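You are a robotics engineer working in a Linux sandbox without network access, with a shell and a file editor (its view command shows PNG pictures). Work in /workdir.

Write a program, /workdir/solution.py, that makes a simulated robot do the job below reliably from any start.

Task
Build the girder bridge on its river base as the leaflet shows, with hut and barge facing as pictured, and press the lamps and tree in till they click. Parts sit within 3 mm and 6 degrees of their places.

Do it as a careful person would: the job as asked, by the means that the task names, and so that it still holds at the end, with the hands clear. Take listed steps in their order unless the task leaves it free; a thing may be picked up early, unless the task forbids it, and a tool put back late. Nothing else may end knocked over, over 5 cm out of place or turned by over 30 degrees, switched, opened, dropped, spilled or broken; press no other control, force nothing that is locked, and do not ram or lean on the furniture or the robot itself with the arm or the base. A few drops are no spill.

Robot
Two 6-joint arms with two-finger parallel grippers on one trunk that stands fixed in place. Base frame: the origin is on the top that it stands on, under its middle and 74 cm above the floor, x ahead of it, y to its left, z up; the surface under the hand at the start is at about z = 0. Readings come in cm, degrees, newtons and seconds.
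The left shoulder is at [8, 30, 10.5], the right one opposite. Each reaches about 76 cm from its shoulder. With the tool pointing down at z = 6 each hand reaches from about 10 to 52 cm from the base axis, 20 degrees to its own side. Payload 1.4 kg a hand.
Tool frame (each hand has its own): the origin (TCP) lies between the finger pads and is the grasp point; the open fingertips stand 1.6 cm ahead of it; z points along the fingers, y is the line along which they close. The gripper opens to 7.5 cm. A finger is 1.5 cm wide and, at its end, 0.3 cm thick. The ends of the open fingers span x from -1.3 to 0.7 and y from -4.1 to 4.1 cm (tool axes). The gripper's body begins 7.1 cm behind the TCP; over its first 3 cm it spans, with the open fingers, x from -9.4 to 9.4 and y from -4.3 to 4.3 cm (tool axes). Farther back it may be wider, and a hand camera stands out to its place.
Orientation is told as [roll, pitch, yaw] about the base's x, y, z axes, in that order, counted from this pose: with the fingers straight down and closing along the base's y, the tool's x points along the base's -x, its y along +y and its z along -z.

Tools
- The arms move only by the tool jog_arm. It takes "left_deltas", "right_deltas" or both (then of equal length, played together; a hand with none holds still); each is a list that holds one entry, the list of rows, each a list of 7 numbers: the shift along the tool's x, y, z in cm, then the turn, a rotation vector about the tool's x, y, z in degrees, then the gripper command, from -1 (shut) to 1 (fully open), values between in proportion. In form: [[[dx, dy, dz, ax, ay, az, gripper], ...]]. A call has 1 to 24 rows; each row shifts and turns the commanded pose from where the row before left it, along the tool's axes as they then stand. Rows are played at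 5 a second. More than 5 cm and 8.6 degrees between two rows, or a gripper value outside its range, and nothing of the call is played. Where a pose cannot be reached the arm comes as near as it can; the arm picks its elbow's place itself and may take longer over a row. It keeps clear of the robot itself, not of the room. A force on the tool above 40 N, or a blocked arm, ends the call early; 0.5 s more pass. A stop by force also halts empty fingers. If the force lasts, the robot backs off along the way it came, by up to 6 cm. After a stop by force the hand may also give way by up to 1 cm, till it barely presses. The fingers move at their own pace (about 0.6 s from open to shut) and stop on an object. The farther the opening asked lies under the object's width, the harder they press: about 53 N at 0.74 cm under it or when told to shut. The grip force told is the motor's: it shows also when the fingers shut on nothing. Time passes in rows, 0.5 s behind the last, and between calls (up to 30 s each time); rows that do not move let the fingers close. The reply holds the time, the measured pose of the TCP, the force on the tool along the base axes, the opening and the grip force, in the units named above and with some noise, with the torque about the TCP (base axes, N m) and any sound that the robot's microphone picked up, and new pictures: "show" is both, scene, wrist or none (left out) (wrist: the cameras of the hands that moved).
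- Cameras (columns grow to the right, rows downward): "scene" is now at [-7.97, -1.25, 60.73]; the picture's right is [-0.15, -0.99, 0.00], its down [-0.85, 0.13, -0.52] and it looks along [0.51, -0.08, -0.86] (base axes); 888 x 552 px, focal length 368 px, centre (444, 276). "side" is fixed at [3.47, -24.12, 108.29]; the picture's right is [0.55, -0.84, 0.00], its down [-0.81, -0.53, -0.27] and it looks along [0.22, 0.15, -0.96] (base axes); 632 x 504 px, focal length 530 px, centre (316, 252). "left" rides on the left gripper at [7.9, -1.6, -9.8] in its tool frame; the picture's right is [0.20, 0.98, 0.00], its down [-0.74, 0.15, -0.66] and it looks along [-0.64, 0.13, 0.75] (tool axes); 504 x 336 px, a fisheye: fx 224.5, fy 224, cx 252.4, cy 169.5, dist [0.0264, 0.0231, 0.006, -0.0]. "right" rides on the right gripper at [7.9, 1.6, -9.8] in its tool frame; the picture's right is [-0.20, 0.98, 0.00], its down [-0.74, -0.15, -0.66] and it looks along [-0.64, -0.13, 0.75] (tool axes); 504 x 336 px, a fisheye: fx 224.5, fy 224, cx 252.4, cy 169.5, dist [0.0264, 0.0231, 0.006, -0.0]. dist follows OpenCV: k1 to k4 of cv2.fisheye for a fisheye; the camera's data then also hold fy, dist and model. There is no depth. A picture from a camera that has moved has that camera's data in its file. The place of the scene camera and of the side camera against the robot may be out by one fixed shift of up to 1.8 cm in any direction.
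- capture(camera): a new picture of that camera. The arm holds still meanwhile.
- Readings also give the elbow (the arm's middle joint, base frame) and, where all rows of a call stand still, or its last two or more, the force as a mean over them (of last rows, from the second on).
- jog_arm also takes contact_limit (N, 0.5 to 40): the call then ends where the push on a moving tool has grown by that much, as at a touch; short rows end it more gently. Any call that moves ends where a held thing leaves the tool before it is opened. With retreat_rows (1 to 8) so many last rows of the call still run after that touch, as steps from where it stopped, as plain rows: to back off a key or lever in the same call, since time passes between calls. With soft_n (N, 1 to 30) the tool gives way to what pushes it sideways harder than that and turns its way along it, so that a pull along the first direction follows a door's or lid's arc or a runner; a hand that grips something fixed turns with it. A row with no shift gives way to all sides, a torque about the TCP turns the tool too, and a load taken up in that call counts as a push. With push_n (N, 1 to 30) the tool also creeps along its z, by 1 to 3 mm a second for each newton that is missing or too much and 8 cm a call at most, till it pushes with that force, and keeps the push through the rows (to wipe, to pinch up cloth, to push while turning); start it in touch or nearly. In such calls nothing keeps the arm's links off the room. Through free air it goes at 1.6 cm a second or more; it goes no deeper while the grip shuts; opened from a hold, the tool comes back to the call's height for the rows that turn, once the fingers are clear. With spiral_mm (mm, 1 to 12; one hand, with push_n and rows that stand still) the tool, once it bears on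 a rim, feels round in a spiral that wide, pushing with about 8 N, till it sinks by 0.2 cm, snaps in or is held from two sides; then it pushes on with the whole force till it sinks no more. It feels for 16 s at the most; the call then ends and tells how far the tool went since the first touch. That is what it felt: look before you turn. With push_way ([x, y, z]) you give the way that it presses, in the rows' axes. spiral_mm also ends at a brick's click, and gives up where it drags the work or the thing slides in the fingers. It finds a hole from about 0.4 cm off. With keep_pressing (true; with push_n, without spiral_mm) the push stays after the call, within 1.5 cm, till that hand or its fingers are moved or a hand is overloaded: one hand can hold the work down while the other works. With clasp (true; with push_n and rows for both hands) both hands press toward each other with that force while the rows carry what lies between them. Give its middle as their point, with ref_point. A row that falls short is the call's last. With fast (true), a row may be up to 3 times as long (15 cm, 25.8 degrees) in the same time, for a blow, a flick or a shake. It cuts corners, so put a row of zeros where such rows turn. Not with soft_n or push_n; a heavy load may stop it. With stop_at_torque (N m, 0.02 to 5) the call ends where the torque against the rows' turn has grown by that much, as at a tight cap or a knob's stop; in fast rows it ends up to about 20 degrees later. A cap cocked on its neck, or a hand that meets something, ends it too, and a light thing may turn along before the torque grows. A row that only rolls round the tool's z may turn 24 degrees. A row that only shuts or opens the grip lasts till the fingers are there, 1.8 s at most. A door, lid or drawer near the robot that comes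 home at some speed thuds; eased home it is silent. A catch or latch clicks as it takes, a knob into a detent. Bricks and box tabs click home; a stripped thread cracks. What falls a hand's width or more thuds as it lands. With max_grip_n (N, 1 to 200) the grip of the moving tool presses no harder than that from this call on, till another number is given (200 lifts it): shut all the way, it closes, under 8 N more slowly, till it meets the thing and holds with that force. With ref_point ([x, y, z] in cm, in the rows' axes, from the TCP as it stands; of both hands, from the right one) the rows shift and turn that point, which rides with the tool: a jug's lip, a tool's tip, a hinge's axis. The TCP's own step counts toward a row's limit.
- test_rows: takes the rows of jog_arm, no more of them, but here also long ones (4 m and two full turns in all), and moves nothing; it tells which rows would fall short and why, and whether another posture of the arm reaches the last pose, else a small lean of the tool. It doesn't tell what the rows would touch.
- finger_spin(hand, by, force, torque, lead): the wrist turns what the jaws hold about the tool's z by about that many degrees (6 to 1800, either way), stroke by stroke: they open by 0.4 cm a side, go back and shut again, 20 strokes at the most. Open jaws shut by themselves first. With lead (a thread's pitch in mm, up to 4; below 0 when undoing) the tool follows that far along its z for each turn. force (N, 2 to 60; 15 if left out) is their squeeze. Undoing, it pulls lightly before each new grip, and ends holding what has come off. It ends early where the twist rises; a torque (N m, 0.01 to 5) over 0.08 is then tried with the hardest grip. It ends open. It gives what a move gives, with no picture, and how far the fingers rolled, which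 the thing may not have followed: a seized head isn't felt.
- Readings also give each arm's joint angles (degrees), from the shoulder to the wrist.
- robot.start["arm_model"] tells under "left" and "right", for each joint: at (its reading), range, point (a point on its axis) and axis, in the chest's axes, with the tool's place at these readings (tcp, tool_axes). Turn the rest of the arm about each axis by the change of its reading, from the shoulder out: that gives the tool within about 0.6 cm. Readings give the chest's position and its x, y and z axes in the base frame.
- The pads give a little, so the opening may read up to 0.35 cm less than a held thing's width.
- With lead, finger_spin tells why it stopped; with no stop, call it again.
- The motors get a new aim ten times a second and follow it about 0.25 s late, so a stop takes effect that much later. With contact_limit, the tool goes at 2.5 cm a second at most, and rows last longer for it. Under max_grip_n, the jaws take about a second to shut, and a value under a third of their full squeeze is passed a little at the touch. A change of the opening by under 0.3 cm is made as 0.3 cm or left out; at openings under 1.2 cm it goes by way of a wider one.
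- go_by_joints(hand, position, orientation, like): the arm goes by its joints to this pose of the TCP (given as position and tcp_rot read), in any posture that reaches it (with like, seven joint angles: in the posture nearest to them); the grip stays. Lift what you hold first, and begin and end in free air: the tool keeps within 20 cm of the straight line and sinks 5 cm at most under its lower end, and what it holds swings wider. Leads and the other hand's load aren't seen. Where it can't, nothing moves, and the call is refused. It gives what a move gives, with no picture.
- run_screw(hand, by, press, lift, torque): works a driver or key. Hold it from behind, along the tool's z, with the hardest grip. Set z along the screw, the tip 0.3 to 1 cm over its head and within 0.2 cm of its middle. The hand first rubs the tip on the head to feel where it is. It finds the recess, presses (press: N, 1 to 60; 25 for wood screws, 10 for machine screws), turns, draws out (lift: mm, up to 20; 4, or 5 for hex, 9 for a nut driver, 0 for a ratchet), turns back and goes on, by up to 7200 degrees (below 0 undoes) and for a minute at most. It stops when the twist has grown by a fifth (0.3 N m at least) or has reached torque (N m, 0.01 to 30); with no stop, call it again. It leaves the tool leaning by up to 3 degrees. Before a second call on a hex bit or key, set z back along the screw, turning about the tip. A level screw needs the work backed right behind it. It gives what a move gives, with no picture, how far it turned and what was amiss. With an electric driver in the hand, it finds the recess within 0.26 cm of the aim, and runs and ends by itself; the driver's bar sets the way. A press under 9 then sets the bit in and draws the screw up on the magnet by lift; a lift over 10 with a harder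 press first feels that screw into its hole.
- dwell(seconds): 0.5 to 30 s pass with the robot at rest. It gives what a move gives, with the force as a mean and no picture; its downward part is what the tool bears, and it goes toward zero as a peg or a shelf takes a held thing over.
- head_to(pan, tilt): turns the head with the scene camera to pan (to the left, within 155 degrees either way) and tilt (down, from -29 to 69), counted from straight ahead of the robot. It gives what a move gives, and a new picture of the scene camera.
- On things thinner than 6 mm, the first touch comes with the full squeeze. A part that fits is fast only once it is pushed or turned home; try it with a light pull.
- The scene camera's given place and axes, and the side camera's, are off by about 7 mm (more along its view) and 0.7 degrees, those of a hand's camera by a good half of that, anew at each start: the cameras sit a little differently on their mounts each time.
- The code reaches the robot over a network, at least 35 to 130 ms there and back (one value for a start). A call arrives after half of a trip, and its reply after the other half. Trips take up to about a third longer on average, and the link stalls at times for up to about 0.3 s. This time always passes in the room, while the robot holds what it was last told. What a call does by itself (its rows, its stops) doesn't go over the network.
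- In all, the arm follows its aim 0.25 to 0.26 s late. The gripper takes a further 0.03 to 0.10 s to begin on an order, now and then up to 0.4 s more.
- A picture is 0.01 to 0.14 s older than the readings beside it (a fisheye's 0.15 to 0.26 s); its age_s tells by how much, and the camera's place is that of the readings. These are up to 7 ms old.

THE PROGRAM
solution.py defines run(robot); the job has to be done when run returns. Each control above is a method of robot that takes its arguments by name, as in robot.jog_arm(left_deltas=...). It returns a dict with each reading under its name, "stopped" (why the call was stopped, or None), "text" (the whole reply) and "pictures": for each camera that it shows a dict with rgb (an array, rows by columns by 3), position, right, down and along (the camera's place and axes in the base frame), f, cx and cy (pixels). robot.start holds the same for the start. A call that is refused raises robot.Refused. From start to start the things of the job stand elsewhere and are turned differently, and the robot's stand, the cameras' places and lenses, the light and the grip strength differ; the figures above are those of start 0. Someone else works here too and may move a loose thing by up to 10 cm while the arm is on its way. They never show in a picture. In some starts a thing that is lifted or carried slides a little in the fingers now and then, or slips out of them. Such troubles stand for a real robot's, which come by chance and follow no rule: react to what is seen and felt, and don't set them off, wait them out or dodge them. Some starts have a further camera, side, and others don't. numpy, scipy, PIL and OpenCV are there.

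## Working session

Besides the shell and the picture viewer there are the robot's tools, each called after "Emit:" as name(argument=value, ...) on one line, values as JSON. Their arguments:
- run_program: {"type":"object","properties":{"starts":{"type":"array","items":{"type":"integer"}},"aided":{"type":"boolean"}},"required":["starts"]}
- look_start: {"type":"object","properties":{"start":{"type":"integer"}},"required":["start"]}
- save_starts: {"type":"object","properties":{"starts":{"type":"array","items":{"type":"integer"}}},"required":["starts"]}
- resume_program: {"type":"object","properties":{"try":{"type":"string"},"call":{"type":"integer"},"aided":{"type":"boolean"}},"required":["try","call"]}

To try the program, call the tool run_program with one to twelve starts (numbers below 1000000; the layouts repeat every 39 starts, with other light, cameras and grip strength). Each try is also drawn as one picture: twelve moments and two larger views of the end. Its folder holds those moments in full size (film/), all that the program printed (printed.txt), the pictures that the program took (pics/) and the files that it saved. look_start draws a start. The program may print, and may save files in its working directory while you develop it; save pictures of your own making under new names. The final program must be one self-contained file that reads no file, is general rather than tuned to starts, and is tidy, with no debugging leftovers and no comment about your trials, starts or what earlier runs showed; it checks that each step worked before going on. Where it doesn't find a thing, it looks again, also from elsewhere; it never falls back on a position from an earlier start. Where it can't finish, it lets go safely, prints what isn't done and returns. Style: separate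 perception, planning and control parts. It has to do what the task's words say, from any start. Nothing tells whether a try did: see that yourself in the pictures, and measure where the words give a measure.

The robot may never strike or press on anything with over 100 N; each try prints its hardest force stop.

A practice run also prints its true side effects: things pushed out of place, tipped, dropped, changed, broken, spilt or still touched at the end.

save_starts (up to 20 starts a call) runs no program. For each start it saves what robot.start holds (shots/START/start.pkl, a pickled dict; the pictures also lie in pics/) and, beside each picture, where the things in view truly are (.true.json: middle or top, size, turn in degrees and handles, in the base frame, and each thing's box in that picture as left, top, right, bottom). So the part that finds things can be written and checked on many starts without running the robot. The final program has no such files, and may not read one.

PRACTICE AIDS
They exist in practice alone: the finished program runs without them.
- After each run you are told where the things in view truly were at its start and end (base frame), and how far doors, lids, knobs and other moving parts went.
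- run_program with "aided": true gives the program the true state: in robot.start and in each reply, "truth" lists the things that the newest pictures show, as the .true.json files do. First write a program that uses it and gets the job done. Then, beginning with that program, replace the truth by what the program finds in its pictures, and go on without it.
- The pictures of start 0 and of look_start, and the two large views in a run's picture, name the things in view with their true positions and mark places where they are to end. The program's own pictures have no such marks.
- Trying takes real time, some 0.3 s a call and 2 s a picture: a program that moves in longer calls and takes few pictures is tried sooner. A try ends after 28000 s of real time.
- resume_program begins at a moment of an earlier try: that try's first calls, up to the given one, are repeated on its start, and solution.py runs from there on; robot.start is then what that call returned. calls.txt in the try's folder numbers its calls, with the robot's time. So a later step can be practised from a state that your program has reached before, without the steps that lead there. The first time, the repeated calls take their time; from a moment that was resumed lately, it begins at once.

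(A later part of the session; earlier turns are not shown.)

```bash
cd /workdir && cat src/h_rig.py dev/x1.py dev/env.py dev/ed.py dev/mk.sh dev/show.py dev/sim0.py dev/t23.py
```

```text
# ======================================================================================================
# Control
# ======================================================================================================

class Setback(Exception):
    """A step has not gone as planned, so the builder has to look and plan again."""


def told_tool(reply, hand):
    roll, pitch, yaw = np.array(reply[f"{hand}_tcp_rot"]) * DEG
    return shift(*reply[f"{hand}_position"]) @ turn(2, yaw) @ turn(1, pitch) @ turn(0, roll) @ turn(1, math.pi)


class Rig:
    """Moves the robot, and keeps the world's arms in step with its readings."""

    def __init__(self, robot):
        self.robot = robot
        self.world = World([Arm(hand, inverse(told_tool(robot.start, hand)) @ View(robot.start["pictures"][hand]).pose)
                            for hand in HANDS])
        self.openings = dict.fromkeys(self.world.arms, WIDEST)
        self.read(robot.start)

    def read(self, reply):
        self.reply = reply
        for arm in self.world.arms:
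            arm.joints, arm.gap = arm.told_joints(told_tool(reply, arm.hand)), reply[f"{arm.hand}_finger_gap"]
            if arm.load:
                arm.load.pose = arm.tool @ arm.hold

    def force(self, arm):
        """The force on the tool, in the kit's axes."""
        force = self.reply.get(f"{arm.hand}_mean force", self.reply[f"{arm.hand}_ft_force"])
        return arm.stand[:3, :3] @ force

    def play(self, arm, joints=(), still=0, **options):
        """Passes through the joint angles, one row each, and rests for some rows. Tells why it stopped, if it did."""
        poses = arm.told_tool(np.vstack([arm.joints, *joints]))
        steps = [untwist(step) for step in inverse(poses[:-1]) @ poses[1:]] + [np.zeros(6)] * still
        rows = [[*step[:3].tolist(), *(step[3:] / DEG).tolist(), 2 * float(self.openings[arm]) / WIDEST - 1]
                for step in steps]
        for start in range(0, len(rows), 24):
            self.read(self.robot.jog_arm(**{f"{arm.hand}_deltas": [rows[start:start + 24]]}, **options))
            if self.reply["stopped"]:
                break
        return self.reply["stopped"]

    def grip(self, arm, opening):
        if abs(opening - self.openings[arm]) > 0.05:
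            self.openings[arm] = opening
            self.play(arm, still=2)

    def slide(self, arm, *tools, pace=1.0, still=2, **options):
        """Takes the tool through some poses on straight lines, at so many cm a row."""
        poses = [arm.tool]
        for tool in tools:
            start, step = poses[-1], untwist(inverse(poses[-1]) @ tool)
            rows = math.ceil(max(np.linalg.norm(step[:3]) / pace, np.linalg.norm(step[3:]) / (4 * DEG), 1))
            poses += [start @ twist(step * row / rows) for row in range(1, rows + 1)]
        joints = arm.joints_for(np.array(poses))
        joints = joints[1:] + arm.joints - joints[0]
        if arm.leeway(joints).min() < -3 * DEG:
            raise Setback("a pose is out of reach")
        return self.play(arm, np.clip(joints, arm.low, arm.high), still, **options)

    def reach(self, arm, *tools, tolerance=0.12, **options):
        """Slides, and then makes up for what the soft joints have left of the way."""
        stopped = self.slide(arm, *tools, **options)
        for _ in range(2):
            if not stopped and np.linalg.norm((arm.tool - tools[-1])[:3, 3]) > tolerance:
                stopped = self.slide(arm, tools[-1], **options)
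        return stopped

    def travel(self, arm, goal):
        """Takes the arm to some joint angles on a free way."""
        path = plan_path(self.world, arm, goal, max(arm.gap, self.openings[arm])) if arm.leeway(goal) > 0 else None
        if path is None:
            raise Setback("there is no free way")
        for number, joints in enumerate(path[1:], 2):
            poses = arm.told_tool(np.linspace(arm.joints, joints, 12))
            effort = max(joint_distance(arm.joints, joints) / 6, angle_between(poses[1:], poses[:-1]).max() / DEG)
            rows = int(effort + 2 * effort ** 0.5 + 1)
            shares = (1 - np.cos(np.linspace(0, math.pi, rows + 1)[1:, None])) / 2
            stopped = self.play(arm, arm.joints + shares * (joints - arm.joints), 2 * (number == len(path)), fast=True)
            if stopped:
                raise Setback(stopped)

    def park(self, arm):
        if joint_distance(arm.joints, arm.parked) > 3:
            self.travel(arm, arm.parked)

    def make_way(self, arm):
        for other in self.world.arms:
            if other is not arm:
                self.park(other)

    def look(self, arm):
        return wrist_view(self.world, arm, self.robot.capture(camera=arm.hand)["pictures"][arm.hand])


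# experiment: truth-based parts, direct transfers
import pickle,time
np.set_printoptions(precision=2,suppress=True,linewidth=200,legacy='1.25')
LOG=open('log.txt','w');SHOTS=[]
def log(*a): print(*a,file=LOG,flush=True)
def tw(M): return untwist(M)/[.1,.1,.1,DEG,DEG,DEG]
_fit=Fit.__init__
def fit(self,shape,guess,*a,**k):
    _fit(self,shape,guess,*a,**k);n=next((x.name for x in KINDS if x.shape is shape),'land' if shape is LANDMARKS else 'group')
    log('      fit',n,'q%.2f n%d'%(self.quality,self.support),tw(inverse(guess)@self.pose))
    SHOTS[-1]['fits'].append((n,self.pose,self.quality))
Fit.__init__=fit
def look(self,arm):
    pic=self.robot.capture(camera=arm.hand)['pictures'][arm.hand];e=dict(pic=pic,fits=[],hand=arm.hand);SHOTS.append(e);log('    picture',len(SHOTS)-1)
    v=wrist_view(self.world,arm,pic);e.update(pose=v.pose,kit=v.kit,tool=arm.tool,gap=arm.gap,joints=arm.joints,load=arm.load and self.world.parts.index(arm.load),parts=[(p.kind.name,p.pose) for p in self.world.parts]);return v
Rig.look=look
_play=Rig.play
def play(self,arm,joints=(),still=0,**o):
    r=_play(self,arm,joints,still,**o)
    extra=[l for l in self.reply['text'].split('\n') if not l.startswith(('time_s','left_','right_','chest','head'))]
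    log('   %.1f'%self.reply['time_s'],arm.hand[0],len(joints),o,'miss',(arm.tool-arm.links(joints[-1])[5])[:3,3]*10 if len(joints) else '','F',self.force(arm),'gap',arm.gap,self.reply[arm.hand+'_gripper_force'],r or '',*extra);return r
Rig.play=play
NAME={'pier footing':FOOTING,'stone abutment':ABUTMENT,'brick pier':PIER,'track deck':DECK,'lineside hut':HUT}
def take(rig,part,st):
    w,arm=rig.world,st.arm;part.pose=st.rest;rig.make_way(arm)
    rig.travel(arm,arm.joints_for(shift(*st.away)@st.tool));rig.grip(arm,st.gap)
    refit_resting(w,part,rig.look(arm));tool=part.pose@st.reach
    rig.reach(arm,shift(*st.away)@tool,tool,pace=.8)
    refit_resting(w,part,rig.look(arm),.2,2);tool=part.pose@st.reach;log('  grasp err',tw(inverse(tool)@arm.tool))
    if np.linalg.norm((arm.tool-tool)[:3,3])>.2: rig.reach(arm,tool)
    rig.grip(arm,0);log('  width',st.width,arm.gap)
    if abs(arm.gap+.15-st.width)>.6: rig.grip(arm,st.gap);rig.slide(arm,shift(*st.away)@arm.tool);raise Setback('missed')
    e=untwist(inverse(part.pose@st.reach)@arm.tool)*[1,0,1,0,1,0]
    arm.load,arm.hold=part,inverse(st.grasp@twist(e))
    rig.slide(arm,shift(z=part.kind.lift)@arm.tool,pace=.6);refit_held(w,arm,rig.look(arm))
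def put(rig,part,st,seat):
    w,arm,k=rig.world,st.arm,part.kind;want=st.tool@inverse(st.grasp)
    rig.travel(arm,arm.joints_for(shift(z=k.lift)@want@inverse(arm.hold)))
    def see():
        v=rig.look(arm);refit_held(w,arm,v);t=(seat_offset(w,seat,v) if seat else v.kit)@want
        if k.round: t=k.nearest_twin(t,part.pose)
        log('  part vs seat',(part.pose-t)[:3,3]*10,tw(inverse(t)@part.pose)[3:]);return t
    t=see();h=k.lift-.8
    for i in range(4):
        rig.slide(arm,shift(z=h)@t@inverse(arm.hold),pace=.4);t=see()
        if np.abs((apply(part.pose,k.shape.points)-apply(t,k.shape.points))[k.shape.points[:,2]<.2,:2]).max()<.11: break
    rig.slide(arm,shift(z=h-.2)@t@inverse(arm.hold),shift(z=-.2)@t@inverse(arm.hold),pace=.25);t=see()
    if k.round and seat:
        for d in(.3,.3,.3,.3):
            rig.slide(arm,shift(z=-d)@arm.tool,pace=.15);t=see()
            if (part.pose-t)[2,3]<.08: break
    else:
        rig.slide(arm,shift(z=-.2)@arm.tool,pace=.15)
    rig.grip(arm,st.gap);arm.load=None
    rig.slide(arm,shift(*st.away)@arm.tool,pace=.7)
    v=rig.look(arm);part.pose=st.rest;refit_resting(w,part,v,.2,2);log('  FINAL',k.name,tw(inverse(v.kit@st.rest)@part.pose))
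    part.pose=inverse(v.kit)@part.pose
    if seat: part.seat,part.slack,part.pose=seat,.05,seat.pose
def run(robot):
    rig=Rig(robot);w=rig.world;tr=robot.start['truth']
    g=np.array(min([t['centre'] for t in tr if 'girder' in t['name']]));S=shift(-g[0]-16.5,35.2-g[1],0);w.stand=S
    for a in w.arms: a.stand=S
    for a in w.arms: rig.park(a)
    tr=robot.capture(camera='scene')['truth']+tr;seen=set()
    for t in tr:
        k=NAME.get(t['name'])
        if k is None or any(np.linalg.norm(p.centre-apply(S,t['centre']))<1.5 for p in w.parts): continue
        c=apply(S,t['centre']);r=min(k.rests,key=lambda r:abs(math.acos(np.clip(r[2,2],-1,1))-t['tilt']*DEG))
        P=turn(2,t['yaw']*DEG)@r;P[:3,3]+=c-apply(P,k.shape.centre);P=k.settled(P);P=k.settled(shift(*(c-apply(P,k.shape.centre)))@P);w.parts.append(Part(k,P,.4))
    for k,P in zip((STRAIGHT,BOWED,STRAIGHT,STRAIGHT,BOWED,STRAIGHT),RACK_SLOTS): w.parts.append(Part(k,P,.1))
    for P in HOLDER_HOLES[:2]: w.parts.append(Part(LAMP,P,.1))
    for a in w.arms:
        eyes=[];rig.make_way(a)
        for i in range(3):
            q=next(plan_views(w,a,np.array([-3,np.clip((S@a.foot)[1,3],-8,8),3.]),(24,30,38,48),unlike=eyes))[1];rig.travel(a,q);eyes.append(rig.look(a).eye)
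        log(a.errors/np.r_[1,1,1,[DEG]*15,1,1,1,[DEG]*3])
    w.unknown=[]
    try:
      for seat in SEATS:
        T=plan_transfer(w,seat,w.loose(seat.kind),()) if w.loose(seat.kind) and all(w.seated(h) for h in seat.hosts) else None
        log('SEAT',seat.name,T and (T.cost,[(s.arm.hand,round(math.degrees(math.acos(-s.tool[2,2]*.99999))),s.width) for s in T.chain]))
        if not T or any(s.in_air for s in T.chain): continue
        for a,b in zip(T.chain[::2],T.chain[1::2]): take(rig,T.part,a);put(rig,T.part,b,seat if b is T.chain[-1] else None)
    except Exception: import traceback;log(traceback.format_exc())
    log('cpu',time.process_time());pickle.dump(SHOTS,open('log.pkl','wb'))
import sys,glob;sys.path[:0]=['/workdir/dev','/workdir']
for f in sorted(glob.glob('/workdir/src/*.py')): exec(compile(open(f).read(),f,'exec'))
import pickle,time,kin0
from sheet import sheet,lab
np.set_printoptions(precision=3,suppress=True,linewidth=200,legacy='1.25')
def load(run): return pickle.load(open(f'/workdir/runs/{run}/log.pkl','rb'))
def wire(im,v,bodies,z=1,col=(0,255,255),off=(0,0)):
    for S,P in bodies:
        E=apply(P,S.edges[:,:1]+(S.edges[:,1:]-S.edges[:,:1])*np.linspace(0,1,6)[:,None]);ok=((E-v.eye)@v.pose[:3,2]>.5).all(1)
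        cv2.polylines(im,list(np.round(((v.project(E[ok])-off+.5)*z-.5)*16).astype(np.int32)),False,col,1,cv2.LINE_AA,4)
    return im
def sub(path,a,b,n=1):
    path='/workdir/src/'+[f for f in __import__('os').listdir('/workdir/src') if f.startswith(path)][0] if '/' not in path else path
    s=open(path).read(); assert s.count(a)>=1,(path,a); assert n==0 or s.count(a)==1,('many',path,a); open(path,'w').write(s.replace(a,b))
def between(path,a,b,new):
    path='/workdir/src/'+[f for f in __import__('os').listdir('/workdir/src') if f.startswith(path)][0] if '/' not in path else path
    s=open(path).read(); i=s.index(a); j=s.index(b,i+1) if b else len(s); open(path,'w').write(s[:i]+new+s[j:])
#!/bin/bash
cd /workdir; cat src/*.py "$@" > solution.py; python -c "import ast;ast.parse(open('solution.py').read())"; wc -l solution.py
from env import *
KN={k.name:k for k in KINDS}
def dots(im,v,shape,pose,others,z,off,col):
    e=Edges(v,shape,pose,others,1,900)
    if e.count:
        for p in (e.pixels-off+.5)*z-.5: cv2.circle(im,tuple((p*16).astype(int)),12,col,-1,cv2.LINE_AA,4)
def hand(e):
    return [(s,e['tool']@shift(y=sd*e['gap']/2)) for s,sd in zip(FINGERS,(1,-1))]+[(LINKS[5],e['tool'])]
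def draw(e,i,z=3,w=210,h=190,plain=False):
    v=View(e['pic']);v.pose=e['pose'];f=[x for x in e['fits'] if x[0] in KN]
    f=max(f,key=lambda x:x[2]) if f else None
    c=v.project(apply(f[1],KN[f[0]].shape.centre)) if f else v.middle
    off=np.clip(c-[w/2,h/2],0,v.size-[w,h]).astype(int)
    im=v.rgb[off[1]:off[1]+h,off[0]:off[0]+w,::-1];im=(255*(im/255)**.75).astype(np.uint8);im=cv2.resize(im,None,fx=z,fy=z,interpolation=cv2.INTER_CUBIC)
    if not plain:
        o=hand(e)+[(KN[n].shape,p) for j,(n,p) in enumerate(e['parts']) if not f or np.linalg.norm((p-f[1])[:3,3])>1.5 or n!=f[0]]
        if f: dots(im,v,KN[f[0]].shape,f[1],o+BENCH,z,off,(0,255,255));o.append((KN[f[0]].shape,f[1]))
        dots(im,v,LANDMARKS,e['kit'],o+BENCH[3:],z,off,(255,0,255))
    return lab(im,f"{i} {f[0]} {f[2]:.2f}" if f else str(i))
if __name__=='__main__':
    ims=[]
    for a in sys.argv[1:]:
        r,I=a.split(':');L=load(r)
        for i in I.split(','): ims.append(draw(L[int(i.strip('pw'))],i,plain='p' in i,**(dict(z=1.75,w=360,h=326) if 'w' in i else {})))
    sheet([cv2.resize(i,(630,570)) for i in ims],'/workdir/v/a.png',3)
"""offline worlds from truth"""
from env import *
import surv
kits=pickle.load(open('/workdir/dev/kits.pkl','rb'))
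NAME={'pier footing':FOOTING,'stone abutment':ABUTMENT,'brick pier':PIER,'track deck':DECK,'straight girder':STRAIGHT,'bowed girder':BOWED,'lineside hut':HUT}
MOUNTS={'left':twist([7.864,-1.629,-9.799,-0.599,-0.488,1.304]),'right':twist([7.875,1.64,-9.734,-0.515,-0.633,1.69])}
TILT=[]
def truth_world(s):
    S=inverse(kits[s]['K']);w=World([Arm(h,MOUNTS[h]) for h in HANDS]);w.stand=S;w.unknown=[]
    for a in w.arms: a.stand=S;a.joints=np.radians([75*a.side,-10,80,70,0,0])
    for t in surv.things(s):
        k=NAME.get(t['name'])
        if k is None or 'girder' in t['name']: continue
        c=apply(S,t['centre']);r=min(k.rests,key=lambda r:abs(math.acos(np.clip(r[2,2],-1,1))-t['tilt']*DEG))
        P=turn(2,t['yaw']*DEG)@r;P[:3,3]+=c-apply(P,k.shape.centre);P=k.settled(P);P=k.settled(shift(*(c-apply(P,k.shape.centre)))@P);TILT.append((s,k.name,t['tilt'],round(math.acos(np.clip(P[2,2],-1,1))/DEG)));w.parts.append(Part(k,P,.2))
    for k,P in zip((STRAIGHT,BOWED,STRAIGHT,STRAIGHT,BOWED,STRAIGHT),RACK_SLOTS): w.parts.append(Part(k,P,.1))
    for P in HOLDER_HOLES[:2]: w.parts.append(Part(LAMP,P,.1))
    return w
def describe(ch):
    return ' '.join('%s%s(t%.0f w%.1f)'%(s.arm.hand[0],'*' if s.in_air else '',math.degrees(math.acos(-s.tool[2,2]*.999999)),s.width) for s in ch if s)
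from sim0 import *
def trial(w,s):
    out=[];t0=time.process_time()
    for seat in SEATS:
      for attempt in range(4):
        t=time.time();L=w.loose(seat.kind)
        if not L: p=Part(seat.kind,seat.pose,.05);p.seat=seat;w.parts.append(p);break
        T=plan_transfer(w,seat,L,());n=[]
        if T is None:
            C=plan_clearing(w,[p.centre for p in L]+[seat.pose[:3,3]],L,())
            if C and attempt<3: out.append('clear '+C.part.kind.name);C.part.pose=C.chain[-1].rest;continue
            out.append('FAIL %s %s'%(seat.name,L[0].centre));L[0].pose,L[0].seat=seat.pose,seat;break
        for a,b in zip(T.chain[::2],T.chain[1::2]):
            if a.in_air or b.in_air: continue
            arm=a.arm;T.part.pose=a.rest
            for o in w.arms:
                if o is not arm: o.joints=np.radians([75*o.side,-10,80,70,0,0])
            p=plan_path(w,arm,arm.joints_for(shift(*a.away)@a.tool),a.gap);n.append(p is not None and len(p))
            arm.joints=arm.joints_for(shift(z=seat.kind.lift)@a.tool);arm.load=T.part;arm.hold=inverse(a.grasp)
            p=plan_path(w,arm,arm.joints_for(shift(z=seat.kind.lift)@b.tool),a.width);n.append(p is not None and len(p))
            arm.load=None;arm.joints=arm.joints_for(shift(*b.away)@b.tool)
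        if T.cost>8 or not all(n): out.append('%s:%.0f/%d%s%s'%(''.join(x[0] for x in seat.name.split()),T.cost,len(T.chain)//2,'*'*any(x.in_air for x in T.chain),'' if all(n) else ' NOPATH%s'%n))
        T.part.pose,T.part.seat,T.part.slack=seat.pose,seat,.05
        break
    print(s,-w.stand[:2,3].round(),'cpu %.0f'%(time.process_time()-t0),*out,flush=True)
if __name__=='__main__':
  for s in map(int,sys.argv[1:]): trial(truth_world(s),s)
  print([t for t in TILT if abs(t[2]-t[3])>3])
```

```bash
cd /workdir && sed -n 183,228p src/g_plan.py; echo ------; grep -n "SEAT\|FINAL" runs/007_start13/log.txt | head -20; tail -32 runs/007_start13/log.txt | cut -c1-200
```

```text
    """All ways to hold a kind of part: the tool's poses in its frame, the widths, and a cost for each."""
    poses, widths, costs = [], [], []
    for axis, faces, cost, points in kind.grips:
        for point, sign, angle in itertools.product(points, (1, -1), np.arange(36) * 10 * DEG):
            closing, ahead = sign * np.eye(3)[axis], np.eye(3)[(axis + 1) % 3]
            pose = frame(np.array([np.cross(closing, ahead), closing, ahead]).T, point)
            pose = pose @ turn(1, angle) @ shift(*-FINGERTIP)
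            if not poses or np.abs((kind.symmetries @ pose)[:, None] - poses).max(axis=(2, 3)).min() > 1e-6:
                poses.append(pose)
                widths.append(faces)
                costs.append(cost + 0.25 * math.hypot(*point[:2]))
    poses, widths, costs = np.array(poses), np.array(widths), np.array(costs)
    frames = hand_frames(Arm("left", shift(7.9, 0, -8.6)), poses, widths + 0.1)
    clear = Space([(kind.shape, np.eye(4), 0.0)]).clearance(arm_probe(None, False), frames, 0.1) > 0.01
    return poses[clear], widths[clear], costs[clear]


class Stop:
    """A pose in which a part rests, with the variants in which a hand may meet it there.

    A girder may lean a little in its slot. With skew, the fingers may close askew and so pull the part straight.
    """

    def __init__(self, kind, pose, cost=0.0, spare=1.4, skew=False):
        leans = (0, -3.5, 3.5, -7, 7) if kind in GIRDERS and pose[2, 2] > 0.9 else (0,)
        skews = list(itertools.product((0, -11, 11), (0, -20, 20))) if skew and not kind.round else [(0, 0)]
        variants = [(kind.levelled(pose) @ twin, shift(z=0.45) @ turn(0, lean * DEG) @ shift(z=-0.45),
                     shift(*FINGERTIP) @ turn(0, roll * DEG) @ turn(2, spin * DEG) @ shift(*-FINGERTIP),
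                     cost + 0.025 * lean ** 2 + 0.25 * abs(roll) + 0.1 * abs(spin), spare + 1.2 * bool(roll or spin))
                    for twin in kind.symmetries for lean in leans for roll, spin in skews]
        self.rests, self.leans, self.skews, self.extra, self.spares = (np.array(column) for column in zip(*variants))
        self.costs = self.examined = None
        self.stances = {}

    def tools(self, variants, grasps):
        return self.rests[variants] @ self.leans[variants] @ grasps @ self.skews[variants]


class Stance:
    """How an arm takes a part that rests in a pose, or leaves it there.

    reach is the tool's pose against the resting part, grasp that against the held part, and away the way that the
    open hand goes back.
    """

    def __init__(self, arm, rest, tool, grasp, width, gap, away, in_air=False):
------
40:SEAT left footing (6.510755747556686, [('right', 3, 3.0), ('right', 10, 3.0), ('left', 0, 5.6), ('left', 0, 5.6)])
98:  FINAL footing [-0.01 -0.24 -0.17  0.06  0.02  0.12]
161:  FINAL footing [-0.42 -0.17  0.29 -0.02 -0.2  -0.01]
162:SEAT right footing (4.3857240080833435, [('right', 21, 5.6), ('right', 40, 5.6)])
246:  FINAL footing [ 0.57 -0.28 -0.12  0.25 -0.04  0.54]
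247:SEAT left abutment (0.40025943517684937, [('left', 0, 5.6), ('left', 0, 5.6)])
      fit land q0.52 n468 [-0.25 -2.78 -0.11  0.08  0.03 -0.21]
      fit abutment q0.48 n406 [ 0.66  1.88 -0.84 -0.19 -0.04  0.23]
   195.5 l 10 {} miss [-1.25  1.82  0.99] F [-0.41  0.23  1.01] gap 7.03 0.1  left joints allow a turn about the tool's z of: [70.0, -170.0]
   196.7 l 1 {} miss [-0.04  0.14 -0.33] F [-1.99  1.67 -0.51] gap 7.03 0.1  left joints allow a turn about the tool's z of: [70.0, -170.0]
    picture 31
      fit group q0.69 n67 [ 0.03 -0.03 -0.6   0.03 -0.02  0.1 ]
      fit land q0.58 n338 [ 0.77 -0.5  -0.03 -0.04 -0.02  0.02]
      fit abutment q0.40 n406 [-1.08  0.66  0.58  0.17 -0.08  0.15]
  grasp err [-0.84 -0.39  0.44  0.26  0.25  0.29]
   198.7 l 0 {} miss  F [ 0.21 -0.8   1.78] gap 5.56 56.8  left joints allow a turn about the tool's z of: [70.0, -170.0]
  width 5.6 5.56
   200.4 l 4 {} miss [ 1.37 -1.66 -2.75] F [-0.02 -0.23 -2.73] gap 5.56 57.3  left joints allow a turn about the tool's z of: [70.0, -170.0]
    picture 32
      fit land q0.60 n351 [-0.39  0.05  0.09  0.01  0.07  0.  ]
      fit abutment q0.36 n405 [-0.81  0.08 -0.47  0.19 -0.16  0.31]
      fit abutment q0.36 n404 [-0.84  0.03 -0.46  0.16 -0.16  0.25]
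      fit abutment q0.36 n404 [-0.85  0.03 -0.46  0.16 -0.15  0.26]
      fit abutment q0.36 n404 [-0.85  0.03 -0.46  0.16 -0.15  0.26]
   203.6 l 7 {'fast': True} miss [-1.25  1.53  0.61] F [-1.8  1.  -2.7] gap 5.57 56.9  left joints allow a turn about the tool's z of: [50.0, -190.0]
   206.1 l 8 {'fast': True} miss [-25.32  -9.11  29.6 ] F [-2.9  1.7  5. ] gap 5.57 56.5 stopped in row 8 (left hand): the force on the tool passed its limit at 46 N (the readings are from after the s
Traceback (most recent call last):
  File "solution.py", line 1666, in run
    for a,b in zip(T.chain[::2],T.chain[1::2]): take(rig,T.part,a);put(rig,T.part,b,seat if b is T.chain[-1] else None)
                                                                   ~~~^^^^^^^^^^^^^^^^^^^^^^^^^^^^^^^^^^^^^^^^^^^^^^^^^
  File "solution.py", line 1621, in put
    rig.travel(arm,arm.joints_for(shift(z=k.lift)@want@inverse(arm.hold)))
    ~~~~~~~~~~^^^^^^^^^^^^^^^^^^^^^^^^^^^^^^^^^^^^^^^^^^^^^^^^^^^^^^^^^^^^
  File "solution.py", line 1569, in travel
    raise Setback(stopped)
<run_path>.Setback: stopped in row 8 (left hand): the force on the tool passed its limit at 46 N (the readings are from after the stop); the commanded pose is now the measured one

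cpu 12.54042734
```

```bash
cd /workdir && grep -n "SEAT\|FINAL" runs/007_start0/log.txt | head -20; awk '/SEAT left pier/,0' runs/007_start0/log.txt | grep -v "fit land" | cut -c1-170; ls runs/007_start0 runs/007_start0/film
```

```text
41:SEAT left footing (2.10849928855896, [('right', 10, 3.0), ('right', 10, 3.0)])
114:  FINAL footing [-0.48 -0.01 -0.1  -0.32  0.24  0.03]
115:SEAT right footing (1.083520531654358, [('right', 0, 5.6), ('right', 0, 5.6)])
172:  FINAL footing [-2.01 -0.08 -0.48  0.13 -0.33  0.58]
173:SEAT left abutment (3.189395785331726, [('right', 40, 4.4), ('right', 40, 4.4)])
235:  FINAL abutment [-0.3   0.05  0.3   0.37  0.28 -0.62]
236:SEAT right abutment (0.4493580609560013, [('right', 10, 4.4), ('right', 10, 4.4)])
298:  FINAL abutment [ 0.13  0.04  0.38 -0.4   0.2  -0.27]
299:SEAT left pier (0.6091397404670715, [('right', 20, 5.0), ('right', 20, 5.0)])
383:  FINAL pier [0.74 0.35 0.49 0.   0.06 0.18]
384:SEAT right pier (1.9477406442165375, [('right', 10, 2.8), ('right', 10, 2.8)])
SEAT left pier (0.6091397404670715, [('right', 20, 5.0), ('right', 20, 5.0)])
   208.7 r 8 {'fast': True} miss [ 0.23 -1.72  1.99] F [-0.1  0.  -0.8] gap 5.38 0.1  right joints allow a turn about the tool's z of: [110.0, -130.0]
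   210.6 r 4 {'fast': True} miss [-0.74  0.08 -0.39] F [-1.76  0.8  -0.3 ] gap 5.38 0.0  right joints allow a turn about the tool's z of: [100.0, -130.0]
   211.6 r 0 {} miss  F [ 1.16 -0.27  0.71] gap 6.37 0.1  right joints allow a turn about the tool's z of: [100.0, -130.0]
    picture 39
      fit pier q0.40 n162 [ 1.66 -0.63 -0.7  -0.23 -0.39 -0.52]
   214.1 r 6 {} miss [1.1  0.07 2.7 ] F [-0.51  0.71  0.71] gap 6.37 0.0  right joints allow a turn about the tool's z of: [100.0, -130.0]
   215.3 r 1 {} miss [-0.2   0.2  -2.28] F [ 0.22  0.03 -0.16] gap 6.37 0.1  right joints allow a turn about the tool's z of: [100.0, -130.0]
   216.5 r 1 {} miss [ 0.39 -0.59 -0.65] F [ 1.49  0.13 -1.24] gap 6.37 0.1  right joints allow a turn about the tool's z of: [100.0, -130.0]
    picture 40
      fit pier q0.33 n205 [ 0.44 -0.21  0.3   0.13  0.05  0.34]
  grasp err [ 0.3   0.39  0.52 -0.04 -0.14 -0.16]
   218.5 r 0 {} miss  F [-1.17  0.58  0.11] gap 4.9 53.0  right joints allow a turn about the tool's z of: [100.0, -130.0]
  width 5.0 4.9
   220.3 r 4 {} miss [-1.49 -0.89 -3.  ] F [ 0.34  0.11 -1.92] gap 4.9 52.6  right joints allow a turn about the tool's z of: [100.0, -130.0]
    picture 41
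      fit pier q0.35 n195 [ 1.15 -0.21  0.37  0.05 -0.22 -0.07]
      fit pier q0.35 n194 [ 1.21 -0.23  0.33  0.04 -0.22 -0.11]
      fit pier q0.35 n194 [ 1.21 -0.23  0.33  0.05 -0.22 -0.1 ]
      fit pier q0.35 n194 [ 1.21 -0.23  0.33  0.04 -0.22 -0.11]
   223.1 r 9 {'fast': True} miss [ 2.21 -1.49  1.23] F [ 0.2 -0.1 -2.5] gap 4.9 52.7  right joints allow a turn about the tool's z of: [130.0, -110.0]
   226.8 r 13 {'fast': True} miss [-4.05  0.94 -0.59] F [-0.86 -0.84 -1.04] gap 4.9 53.0  right joints allow a turn about the tool's z of: [170.0, -60.0]
    picture 42
      fit pier q0.37 n196 [ 0.03 -0.12 -0.14 -0.04  0.1  -0.19]
      fit pier q0.37 n196 [ 0.04 -0.12 -0.15 -0.04  0.1  -0.19]
      fit pier q0.37 n196 [ 0.04 -0.12 -0.15 -0.04  0.1  -0.2 ]
      fit pier q0.37 n196 [ 0.04 -0.12 -0.15 -0.04  0.1  -0.19]
      fit group q0.54 n105 [-0.11  0.2   0.   -0.    0.    0.2 ]
  part vs seat [-3.46  0.53 19.62] [-0.77  0.2  -0.35]
   228.9 r 3 {} miss [ 1.25 -0.67  3.12] F [-0.2  -0.1   0.56] gap 4.9 52.9  right joints allow a turn about the tool's z of: [40.0, -60.0]
    picture 43
      fit pier q0.33 n196 [ 0.25 -0.   -0.06  0.02 -0.08 -0.16]
      fit pier q0.32 n216 [-8.4  -0.43 -1.99 -0.43 10.81 -0.49]
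      fit pier q0.32 n215 [-8.31 -0.41 -2.11 -0.43 10.9  -0.47]
      fit pier q0.32 n216 [-8.35 -0.42 -2.05 -0.43 10.85 -0.49]
      fit group q0.61 n88 [-0.19  0.09 -0.02 -0.02 -0.01  0.05]
  part vs seat [-1.09  1.28 15.08] [-0.19  0.22  0.19]
   230.6 r 1 {} miss [2.43 0.04 0.2 ] F [-2.27 -1.48 -1.15] gap 4.9 52.9  right joints allow a turn about the tool's z of: [180.0, -60.0]
    picture 44
      fit pier q0.31 n210 [-5.31  0.39 -1.23  0.39  6.47  0.34]
      fit pier q0.31 n209 [-4.99  0.33 -1.7   0.34  6.84  0.28]
      fit pier q0.31 n209 [-5.    0.35 -1.69  0.36  6.83  0.29]
      fit pier q0.31 n209 [-4.99  0.34 -1.7   0.36  6.84  0.28]
      fit group q0.57 n62 [-0.34  0.2  -0.03 -0.01 -0.    0.11]
  part vs seat [ 0.5  -4.91 10.74] [0.62 6.28 0.82]
   232.6 r 2 {} miss [ 1.7  -0.21 -0.74] F [ 1.08  1.   -0.31] gap 4.9 53.4  right joints allow a turn about the tool's z of: [170.0, -60.0]
    picture 45
      fit pier q0.32 n208 [-3.83 -0.35 -1.13 -0.29  4.97  0.14]
      fit pier q0.32 n206 [-2.94 -0.26 -2.14 -0.27  5.94  0.13]
      fit pier q0.30 n215 [-3.01 -0.18 -2.06 -0.08  5.84  0.31]
      fit pier q0.30 n214 [-3.   -0.18 -2.06 -0.08  5.85  0.3 ]
      fit group q0.57 n78 [-0.16  0.15 -0.05 -0.02 -0.03  0.04]
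  part vs seat [ 0.88 -4.37  9.87] [-0.16  5.15 -0.04]
   234.6 r 2 {} miss [ 0.32 -0.85 -1.52] F [4.54 2.58 0.5 ] gap 4.9 52.7  right joints allow a turn about the tool's z of: [180.0, -60.0]
    picture 46
      fit pier q0.29 n190 [-2.95 -0.46 -0.49 -0.43  3.19 -0.35]
      fit pier q0.28 n183 [-2.42 -0.42 -0.99 -0.49  3.78 -0.31]
      fit pier q0.29 n190 [-2.89 -0.46 -0.58 -0.42  3.32 -0.36]
      fit pier q0.28 n183 [-2.31 -0.41 -1.1  -0.49  3.88 -0.32]
      fit group q0.58 n83 [-0.14  0.12 -0.   -0.02 -0.    0.02]
  part vs seat [-0.8  -1.24  9.89] [0.45 0.24 0.14]
   237.4 r 6 {} miss [0.3  1.92 5.02] F [-1.59 -1.39  3.78] gap 4.9 53.1  right joints allow a turn about the tool's z of: [170.0, -60.0]
    picture 47
      fit pier q0.22 n161 [ 2.42  0.24 -0.12  0.04 -1.5   0.2 ]
      fit pier q0.31 n209 [ 5.58  0.42  1.23  0.37 -5.86  0.34]
      fit pier q0.31 n209 [ 5.56  0.43  1.25  0.38 -5.87  0.36]
      fit pier q0.31 n209 [ 5.56  0.42  1.25  0.37 -5.87  0.35]
      fit group q0.39 n89 [ 3.53  0.13  1.17 -0.05  0.16 -0.59]
  part vs seat [-0.2   4.41  4.44] [ 0.17 -7.44  0.72]
   239.4 r 2 {} miss [0.66 0.9  1.69] F [-0.74 -1.28  6.57] gap 4.9 52.5  right joints allow a turn about the tool's z of: [170.0, -60.0]
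   241.1 r 0 {} miss  F [1.59 0.76 1.2 ] gap 5.92 0.1  right joints allow a turn about the tool's z of: [170.0, -60.0]
   243.3 r 6 {} miss [ 0.7  -2.26 -6.7 ] F [-1.96 -0.78 -1.9 ] gap 5.92 0.0  right joints allow a turn about the tool's z of: [180.0, -60.0]
    picture 48
      fit pier q0.03 n147 [ 0.86  0.47  0.27  0.14  0.16 -0.15]
  FINAL pier [0.74 0.35 0.49 0.   0.06 0.18]
SEAT right pier (1.9477406442165375, [('right', 10, 2.8), ('right', 10, 2.8)])
   248.2 r 22 {'fast': True} miss [ 7.43 12.58 10.73] F [0.  0.4 1.2] gap 5.92 0.0  right hand out of reach, approached as far as the arm can: row 20 (row 20: the arm wou
   249.4 r 0 {} miss  F [-0.17  0.22  0.3 ] gap 4.22 0.0  right joints allow a turn about the tool's z of: [240.0, 0.0]
    picture 49
      fit pier q0.41 n146 [-0.69  2.84  3.14  1.32  2.17  2.81]
   250.7 r 8 {} miss [ 9.84 10.67 38.57] F [2.6 1.3 2.8] gap 4.19 0.1  right hand out of reach, approached as far as the arm can: row 2 (row 2: the arm would meet the rob
   251.5 r 6 {} miss [ 9.85 10.56 38.49] F [1.5 1.2 2.2] gap 4.19 0.0  right hand out of reach, approached as far as the arm can: row 1 (row 1: the arm would meet the rob
   252.4 r 6 {} miss [ 9.85 10.56 38.49] F [1.5 1.  3.4] gap 4.19 0.0  right hand out of reach, approached as far as the arm can: row 1 (row 1: the arm would meet the rob
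    picture 50
      fit pier q0.41 n134 [-1.43  0.52  0.9   0.19  1.76 -1.01]
  grasp err [  5.93 -10.06 -38.16  -1.5   -1.05   4.06]
   253.4 r 4 {} miss [ 9.5  10.63 37.6 ] F [1.4 0.5 1.6] gap 4.19 0.0  right hand out of reach, approached as far as the arm can: row 1 (row 1: the arm would meet the rob
   254.3 r 5 {} miss [ 9.5  10.63 37.6 ] F [0.5 1.6 1.9] gap 4.19 0.1  right hand out of reach, approached as far as the arm can: row 1 (row 1: the arm would meet the rob
   255.1 r 5 {} miss [ 9.5  10.63 37.6 ] F [1.  1.6 1.6] gap 4.19 0.1  right hand out of reach, approached as far as the arm can: row 1 (row 1: the arm would meet the rob
   256.5 r 0 {} miss  F [0.08 0.87 0.93] gap 0.0 37.9  right joints allow a turn about the tool's z of: [260.0, 0.0]
  width 2.8 0.0
   258.0 r 0 {} miss  F [-0.17  1.67  2.16] gap 4.22 0.0  right joints allow a turn about the tool's z of: [240.0, 0.0]
Traceback (most recent call last):
  File "solution.py", line 1666, in run
    for a,b in zip(T.chain[::2],T.chain[1::2]): take(rig,T.part,a);put(rig,T.part,b,seat if b is T.chain[-1] else None)
                                                ~~~~^^^^^^^^^^^^^^
  File "solution.py", line 1615, in take
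    if abs(arm.gap+.15-st.width)>.6: rig.grip(arm,st.gap);rig.slide(arm,shift(*st.away)@arm.tool);raise Setback('missed')
                                                          ~~~~~~~~~^^^^^^^^^^^^^^^^^^^^^^^^^^^^^^
  File "solution.py", line 1546, in slide
    raise Setback("a pose is out of reach")
<run_path>.Setback: a pose is out of reach

cpu 16.217287569
runs/007_start0:
calls.txt
film
film.png
log.pkl
log.txt
pics
printed.txt
solution.py

runs/007_start0/film:
00_0s.png
01_15s.png
02_36s.png
03_55s.png
04_74s.png
05_94s.png
06_114s.png
07_136s.png
08_164s.png
09_193s.png
10_227s.png
11_258s.png
```

```bash
cd /workdir && grep "would meet" runs/007_start0/log.txt | head -2 | cut -c1-600; cd dev; python show.py 007_start0:42,43p,44,47 007_start13:31w,32w; tail -3 ../runs/007_start13/calls.txt | cut -c1-300; ls ../runs/007_start13/film
```

```text
   248.2 r 22 {'fast': True} miss [ 7.43 12.58 10.73] F [0.  0.4 1.2] gap 5.92 0.0  right hand out of reach, approached as far as the arm can: row 20 (row 20: the arm would meet the robot's body; short by 1.0 cm and 3.0 degrees) right joints allow a turn about the tool's z of: [230.0, 0.0]
   250.7 r 8 {} miss [ 9.84 10.67 38.57] F [2.6 1.3 2.8] gap 4.19 0.1  right hand out of reach, approached as far as the arm can: row 2 (row 2: the arm would meet the robot's body; short by 0.4 cm and 2.0 degrees) right joints allow a turn about the tool's z of: [240.0, 0.0]
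110 200.5 s capture
111 203.6 s jog_arm
112 206.1 s jog_arm
00_0s.png
01_15s.png
02_33s.png
03_54s.png
04_73s.png
05_85s.png
06_101s.png
07_113s.png
08_135s.png
09_161s.png
10_183s.png
11_206s.png
```

View /workdir/v/a.png

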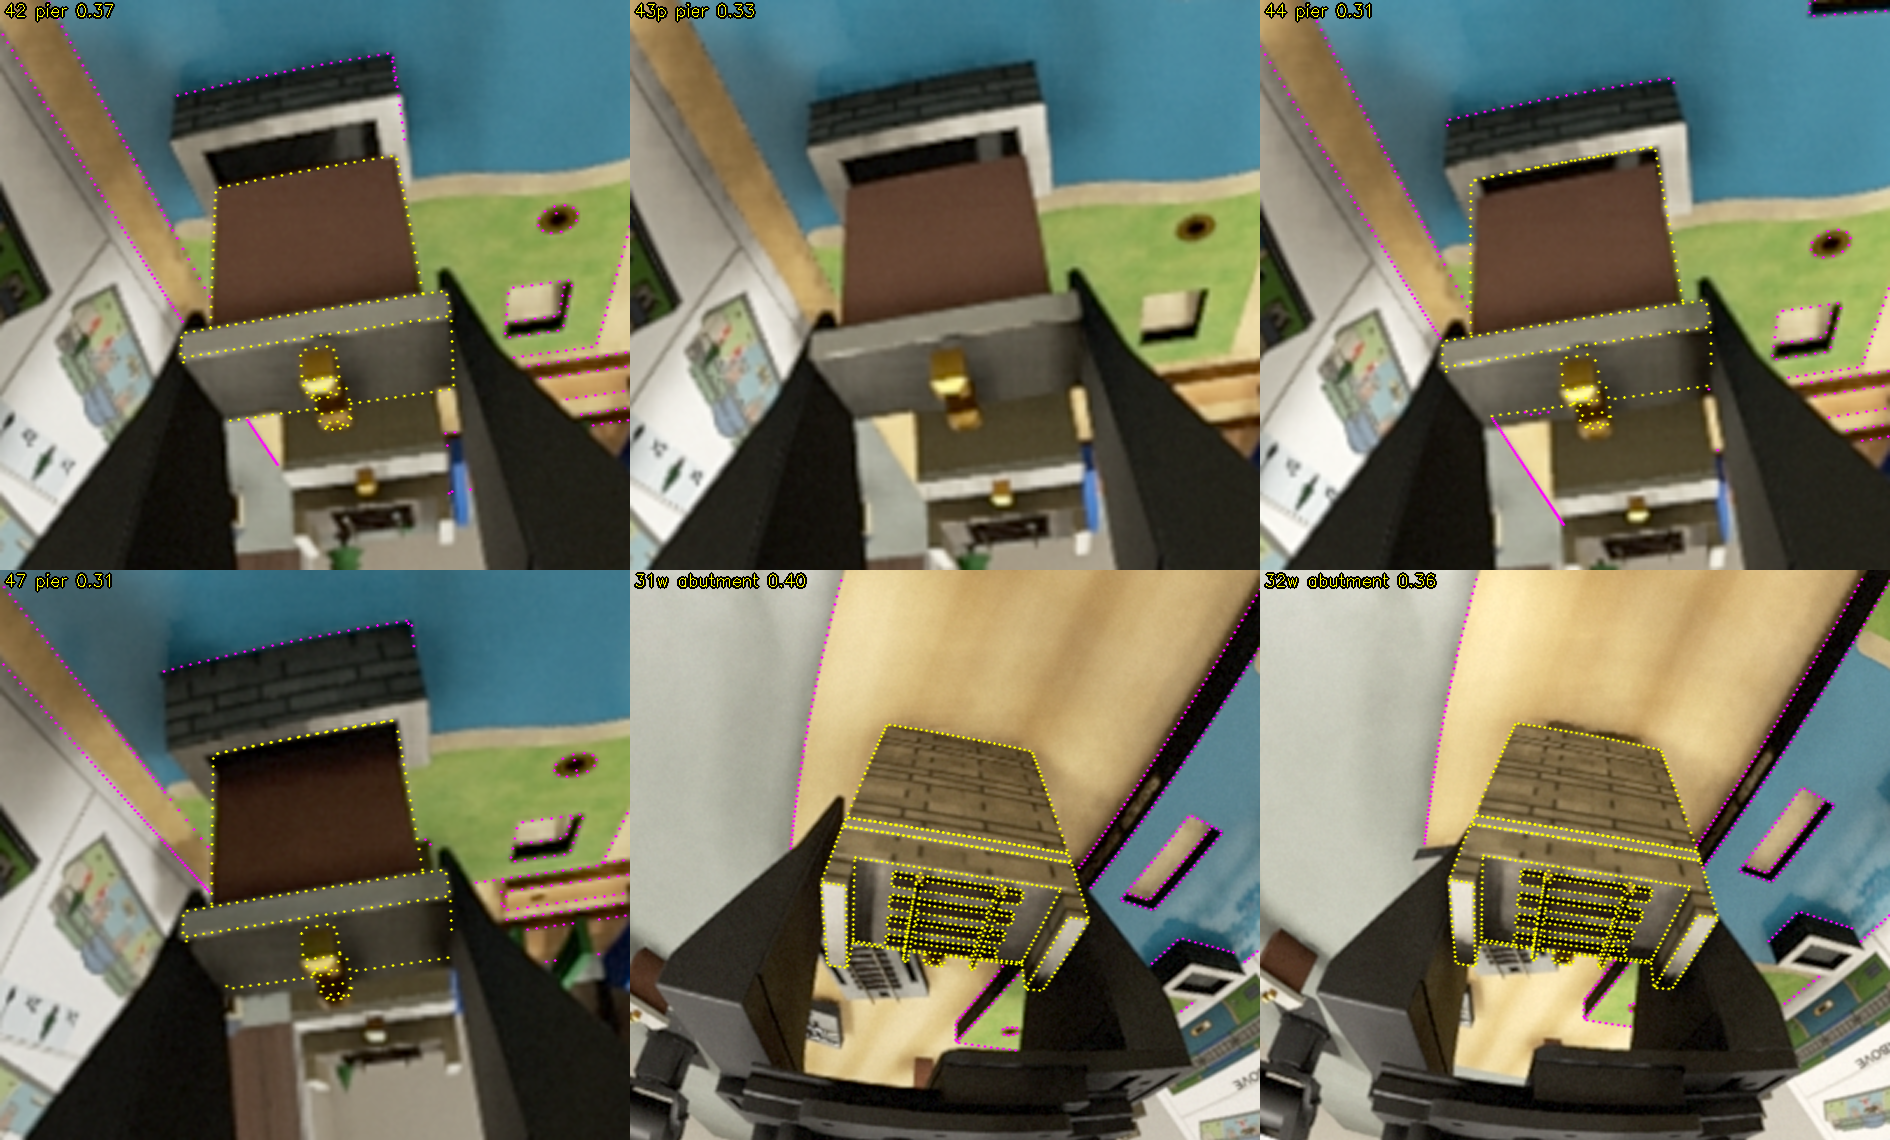

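View /workdir/runs/007_start13/film.png

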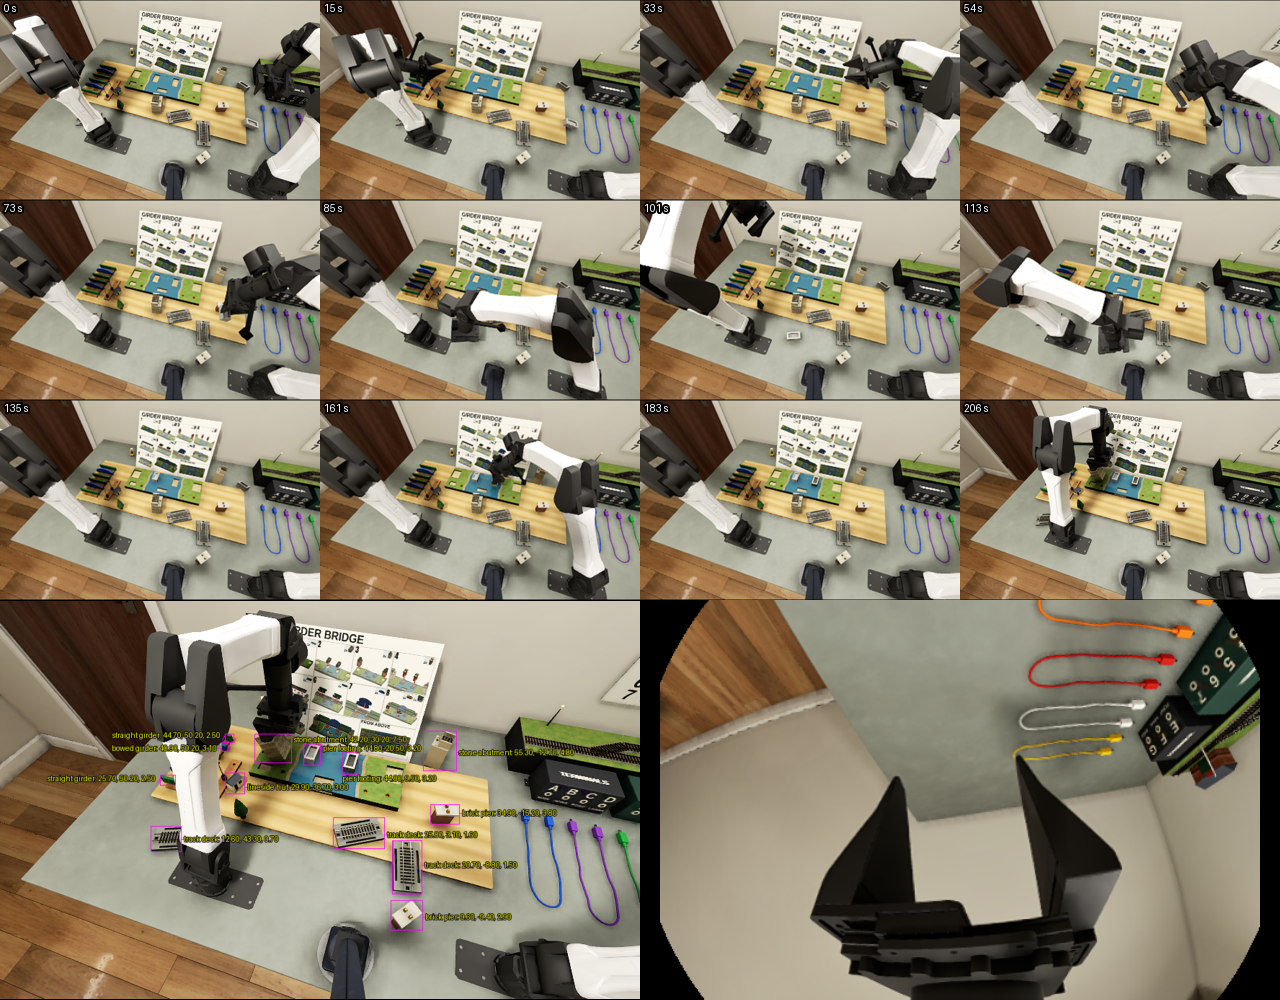

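```bash
cd /workdir && python -c "
import cv2
im=cv2.imread('runs/007_start13/film/11_206s.png');print(im.shape)
h,w=im.shape[:2]
c=im[0:int(h*.6),int(w*.15):int(w*.7)];cv2.imwrite('v/a.png',cv2.resize(c,None,fx=3,fy=3,interpolation=cv2.INTER_CUBIC))
"; grep "stopped in row" runs/007_start13/log.txt | head -1; cat runs/007_start13/printed.txt | cut -c1-600; ls runs/007_start13/pics | tail -3
```

```text
(400, 640, 3)
   206.1 l 8 {'fast': True} miss [-25.32  -9.11  29.6 ] F [-2.9  1.7  5. ] gap 5.57 56.5 stopped in row 8 (left hand): the force on the tool passed its limit at 46 N (the readings are from after the stop); the commanded pose is now the measured one left joints allow a turn about the tool's z of: [30.0, -210.0] stops so far: 1, the hardest at 46 N stopped in row 8 (left hand): the force on the tool passed its limit at 46 N (the readings are from after the stop); the commanded pose is now the measured one
133_left.png
136_left.json
136_left.png
```

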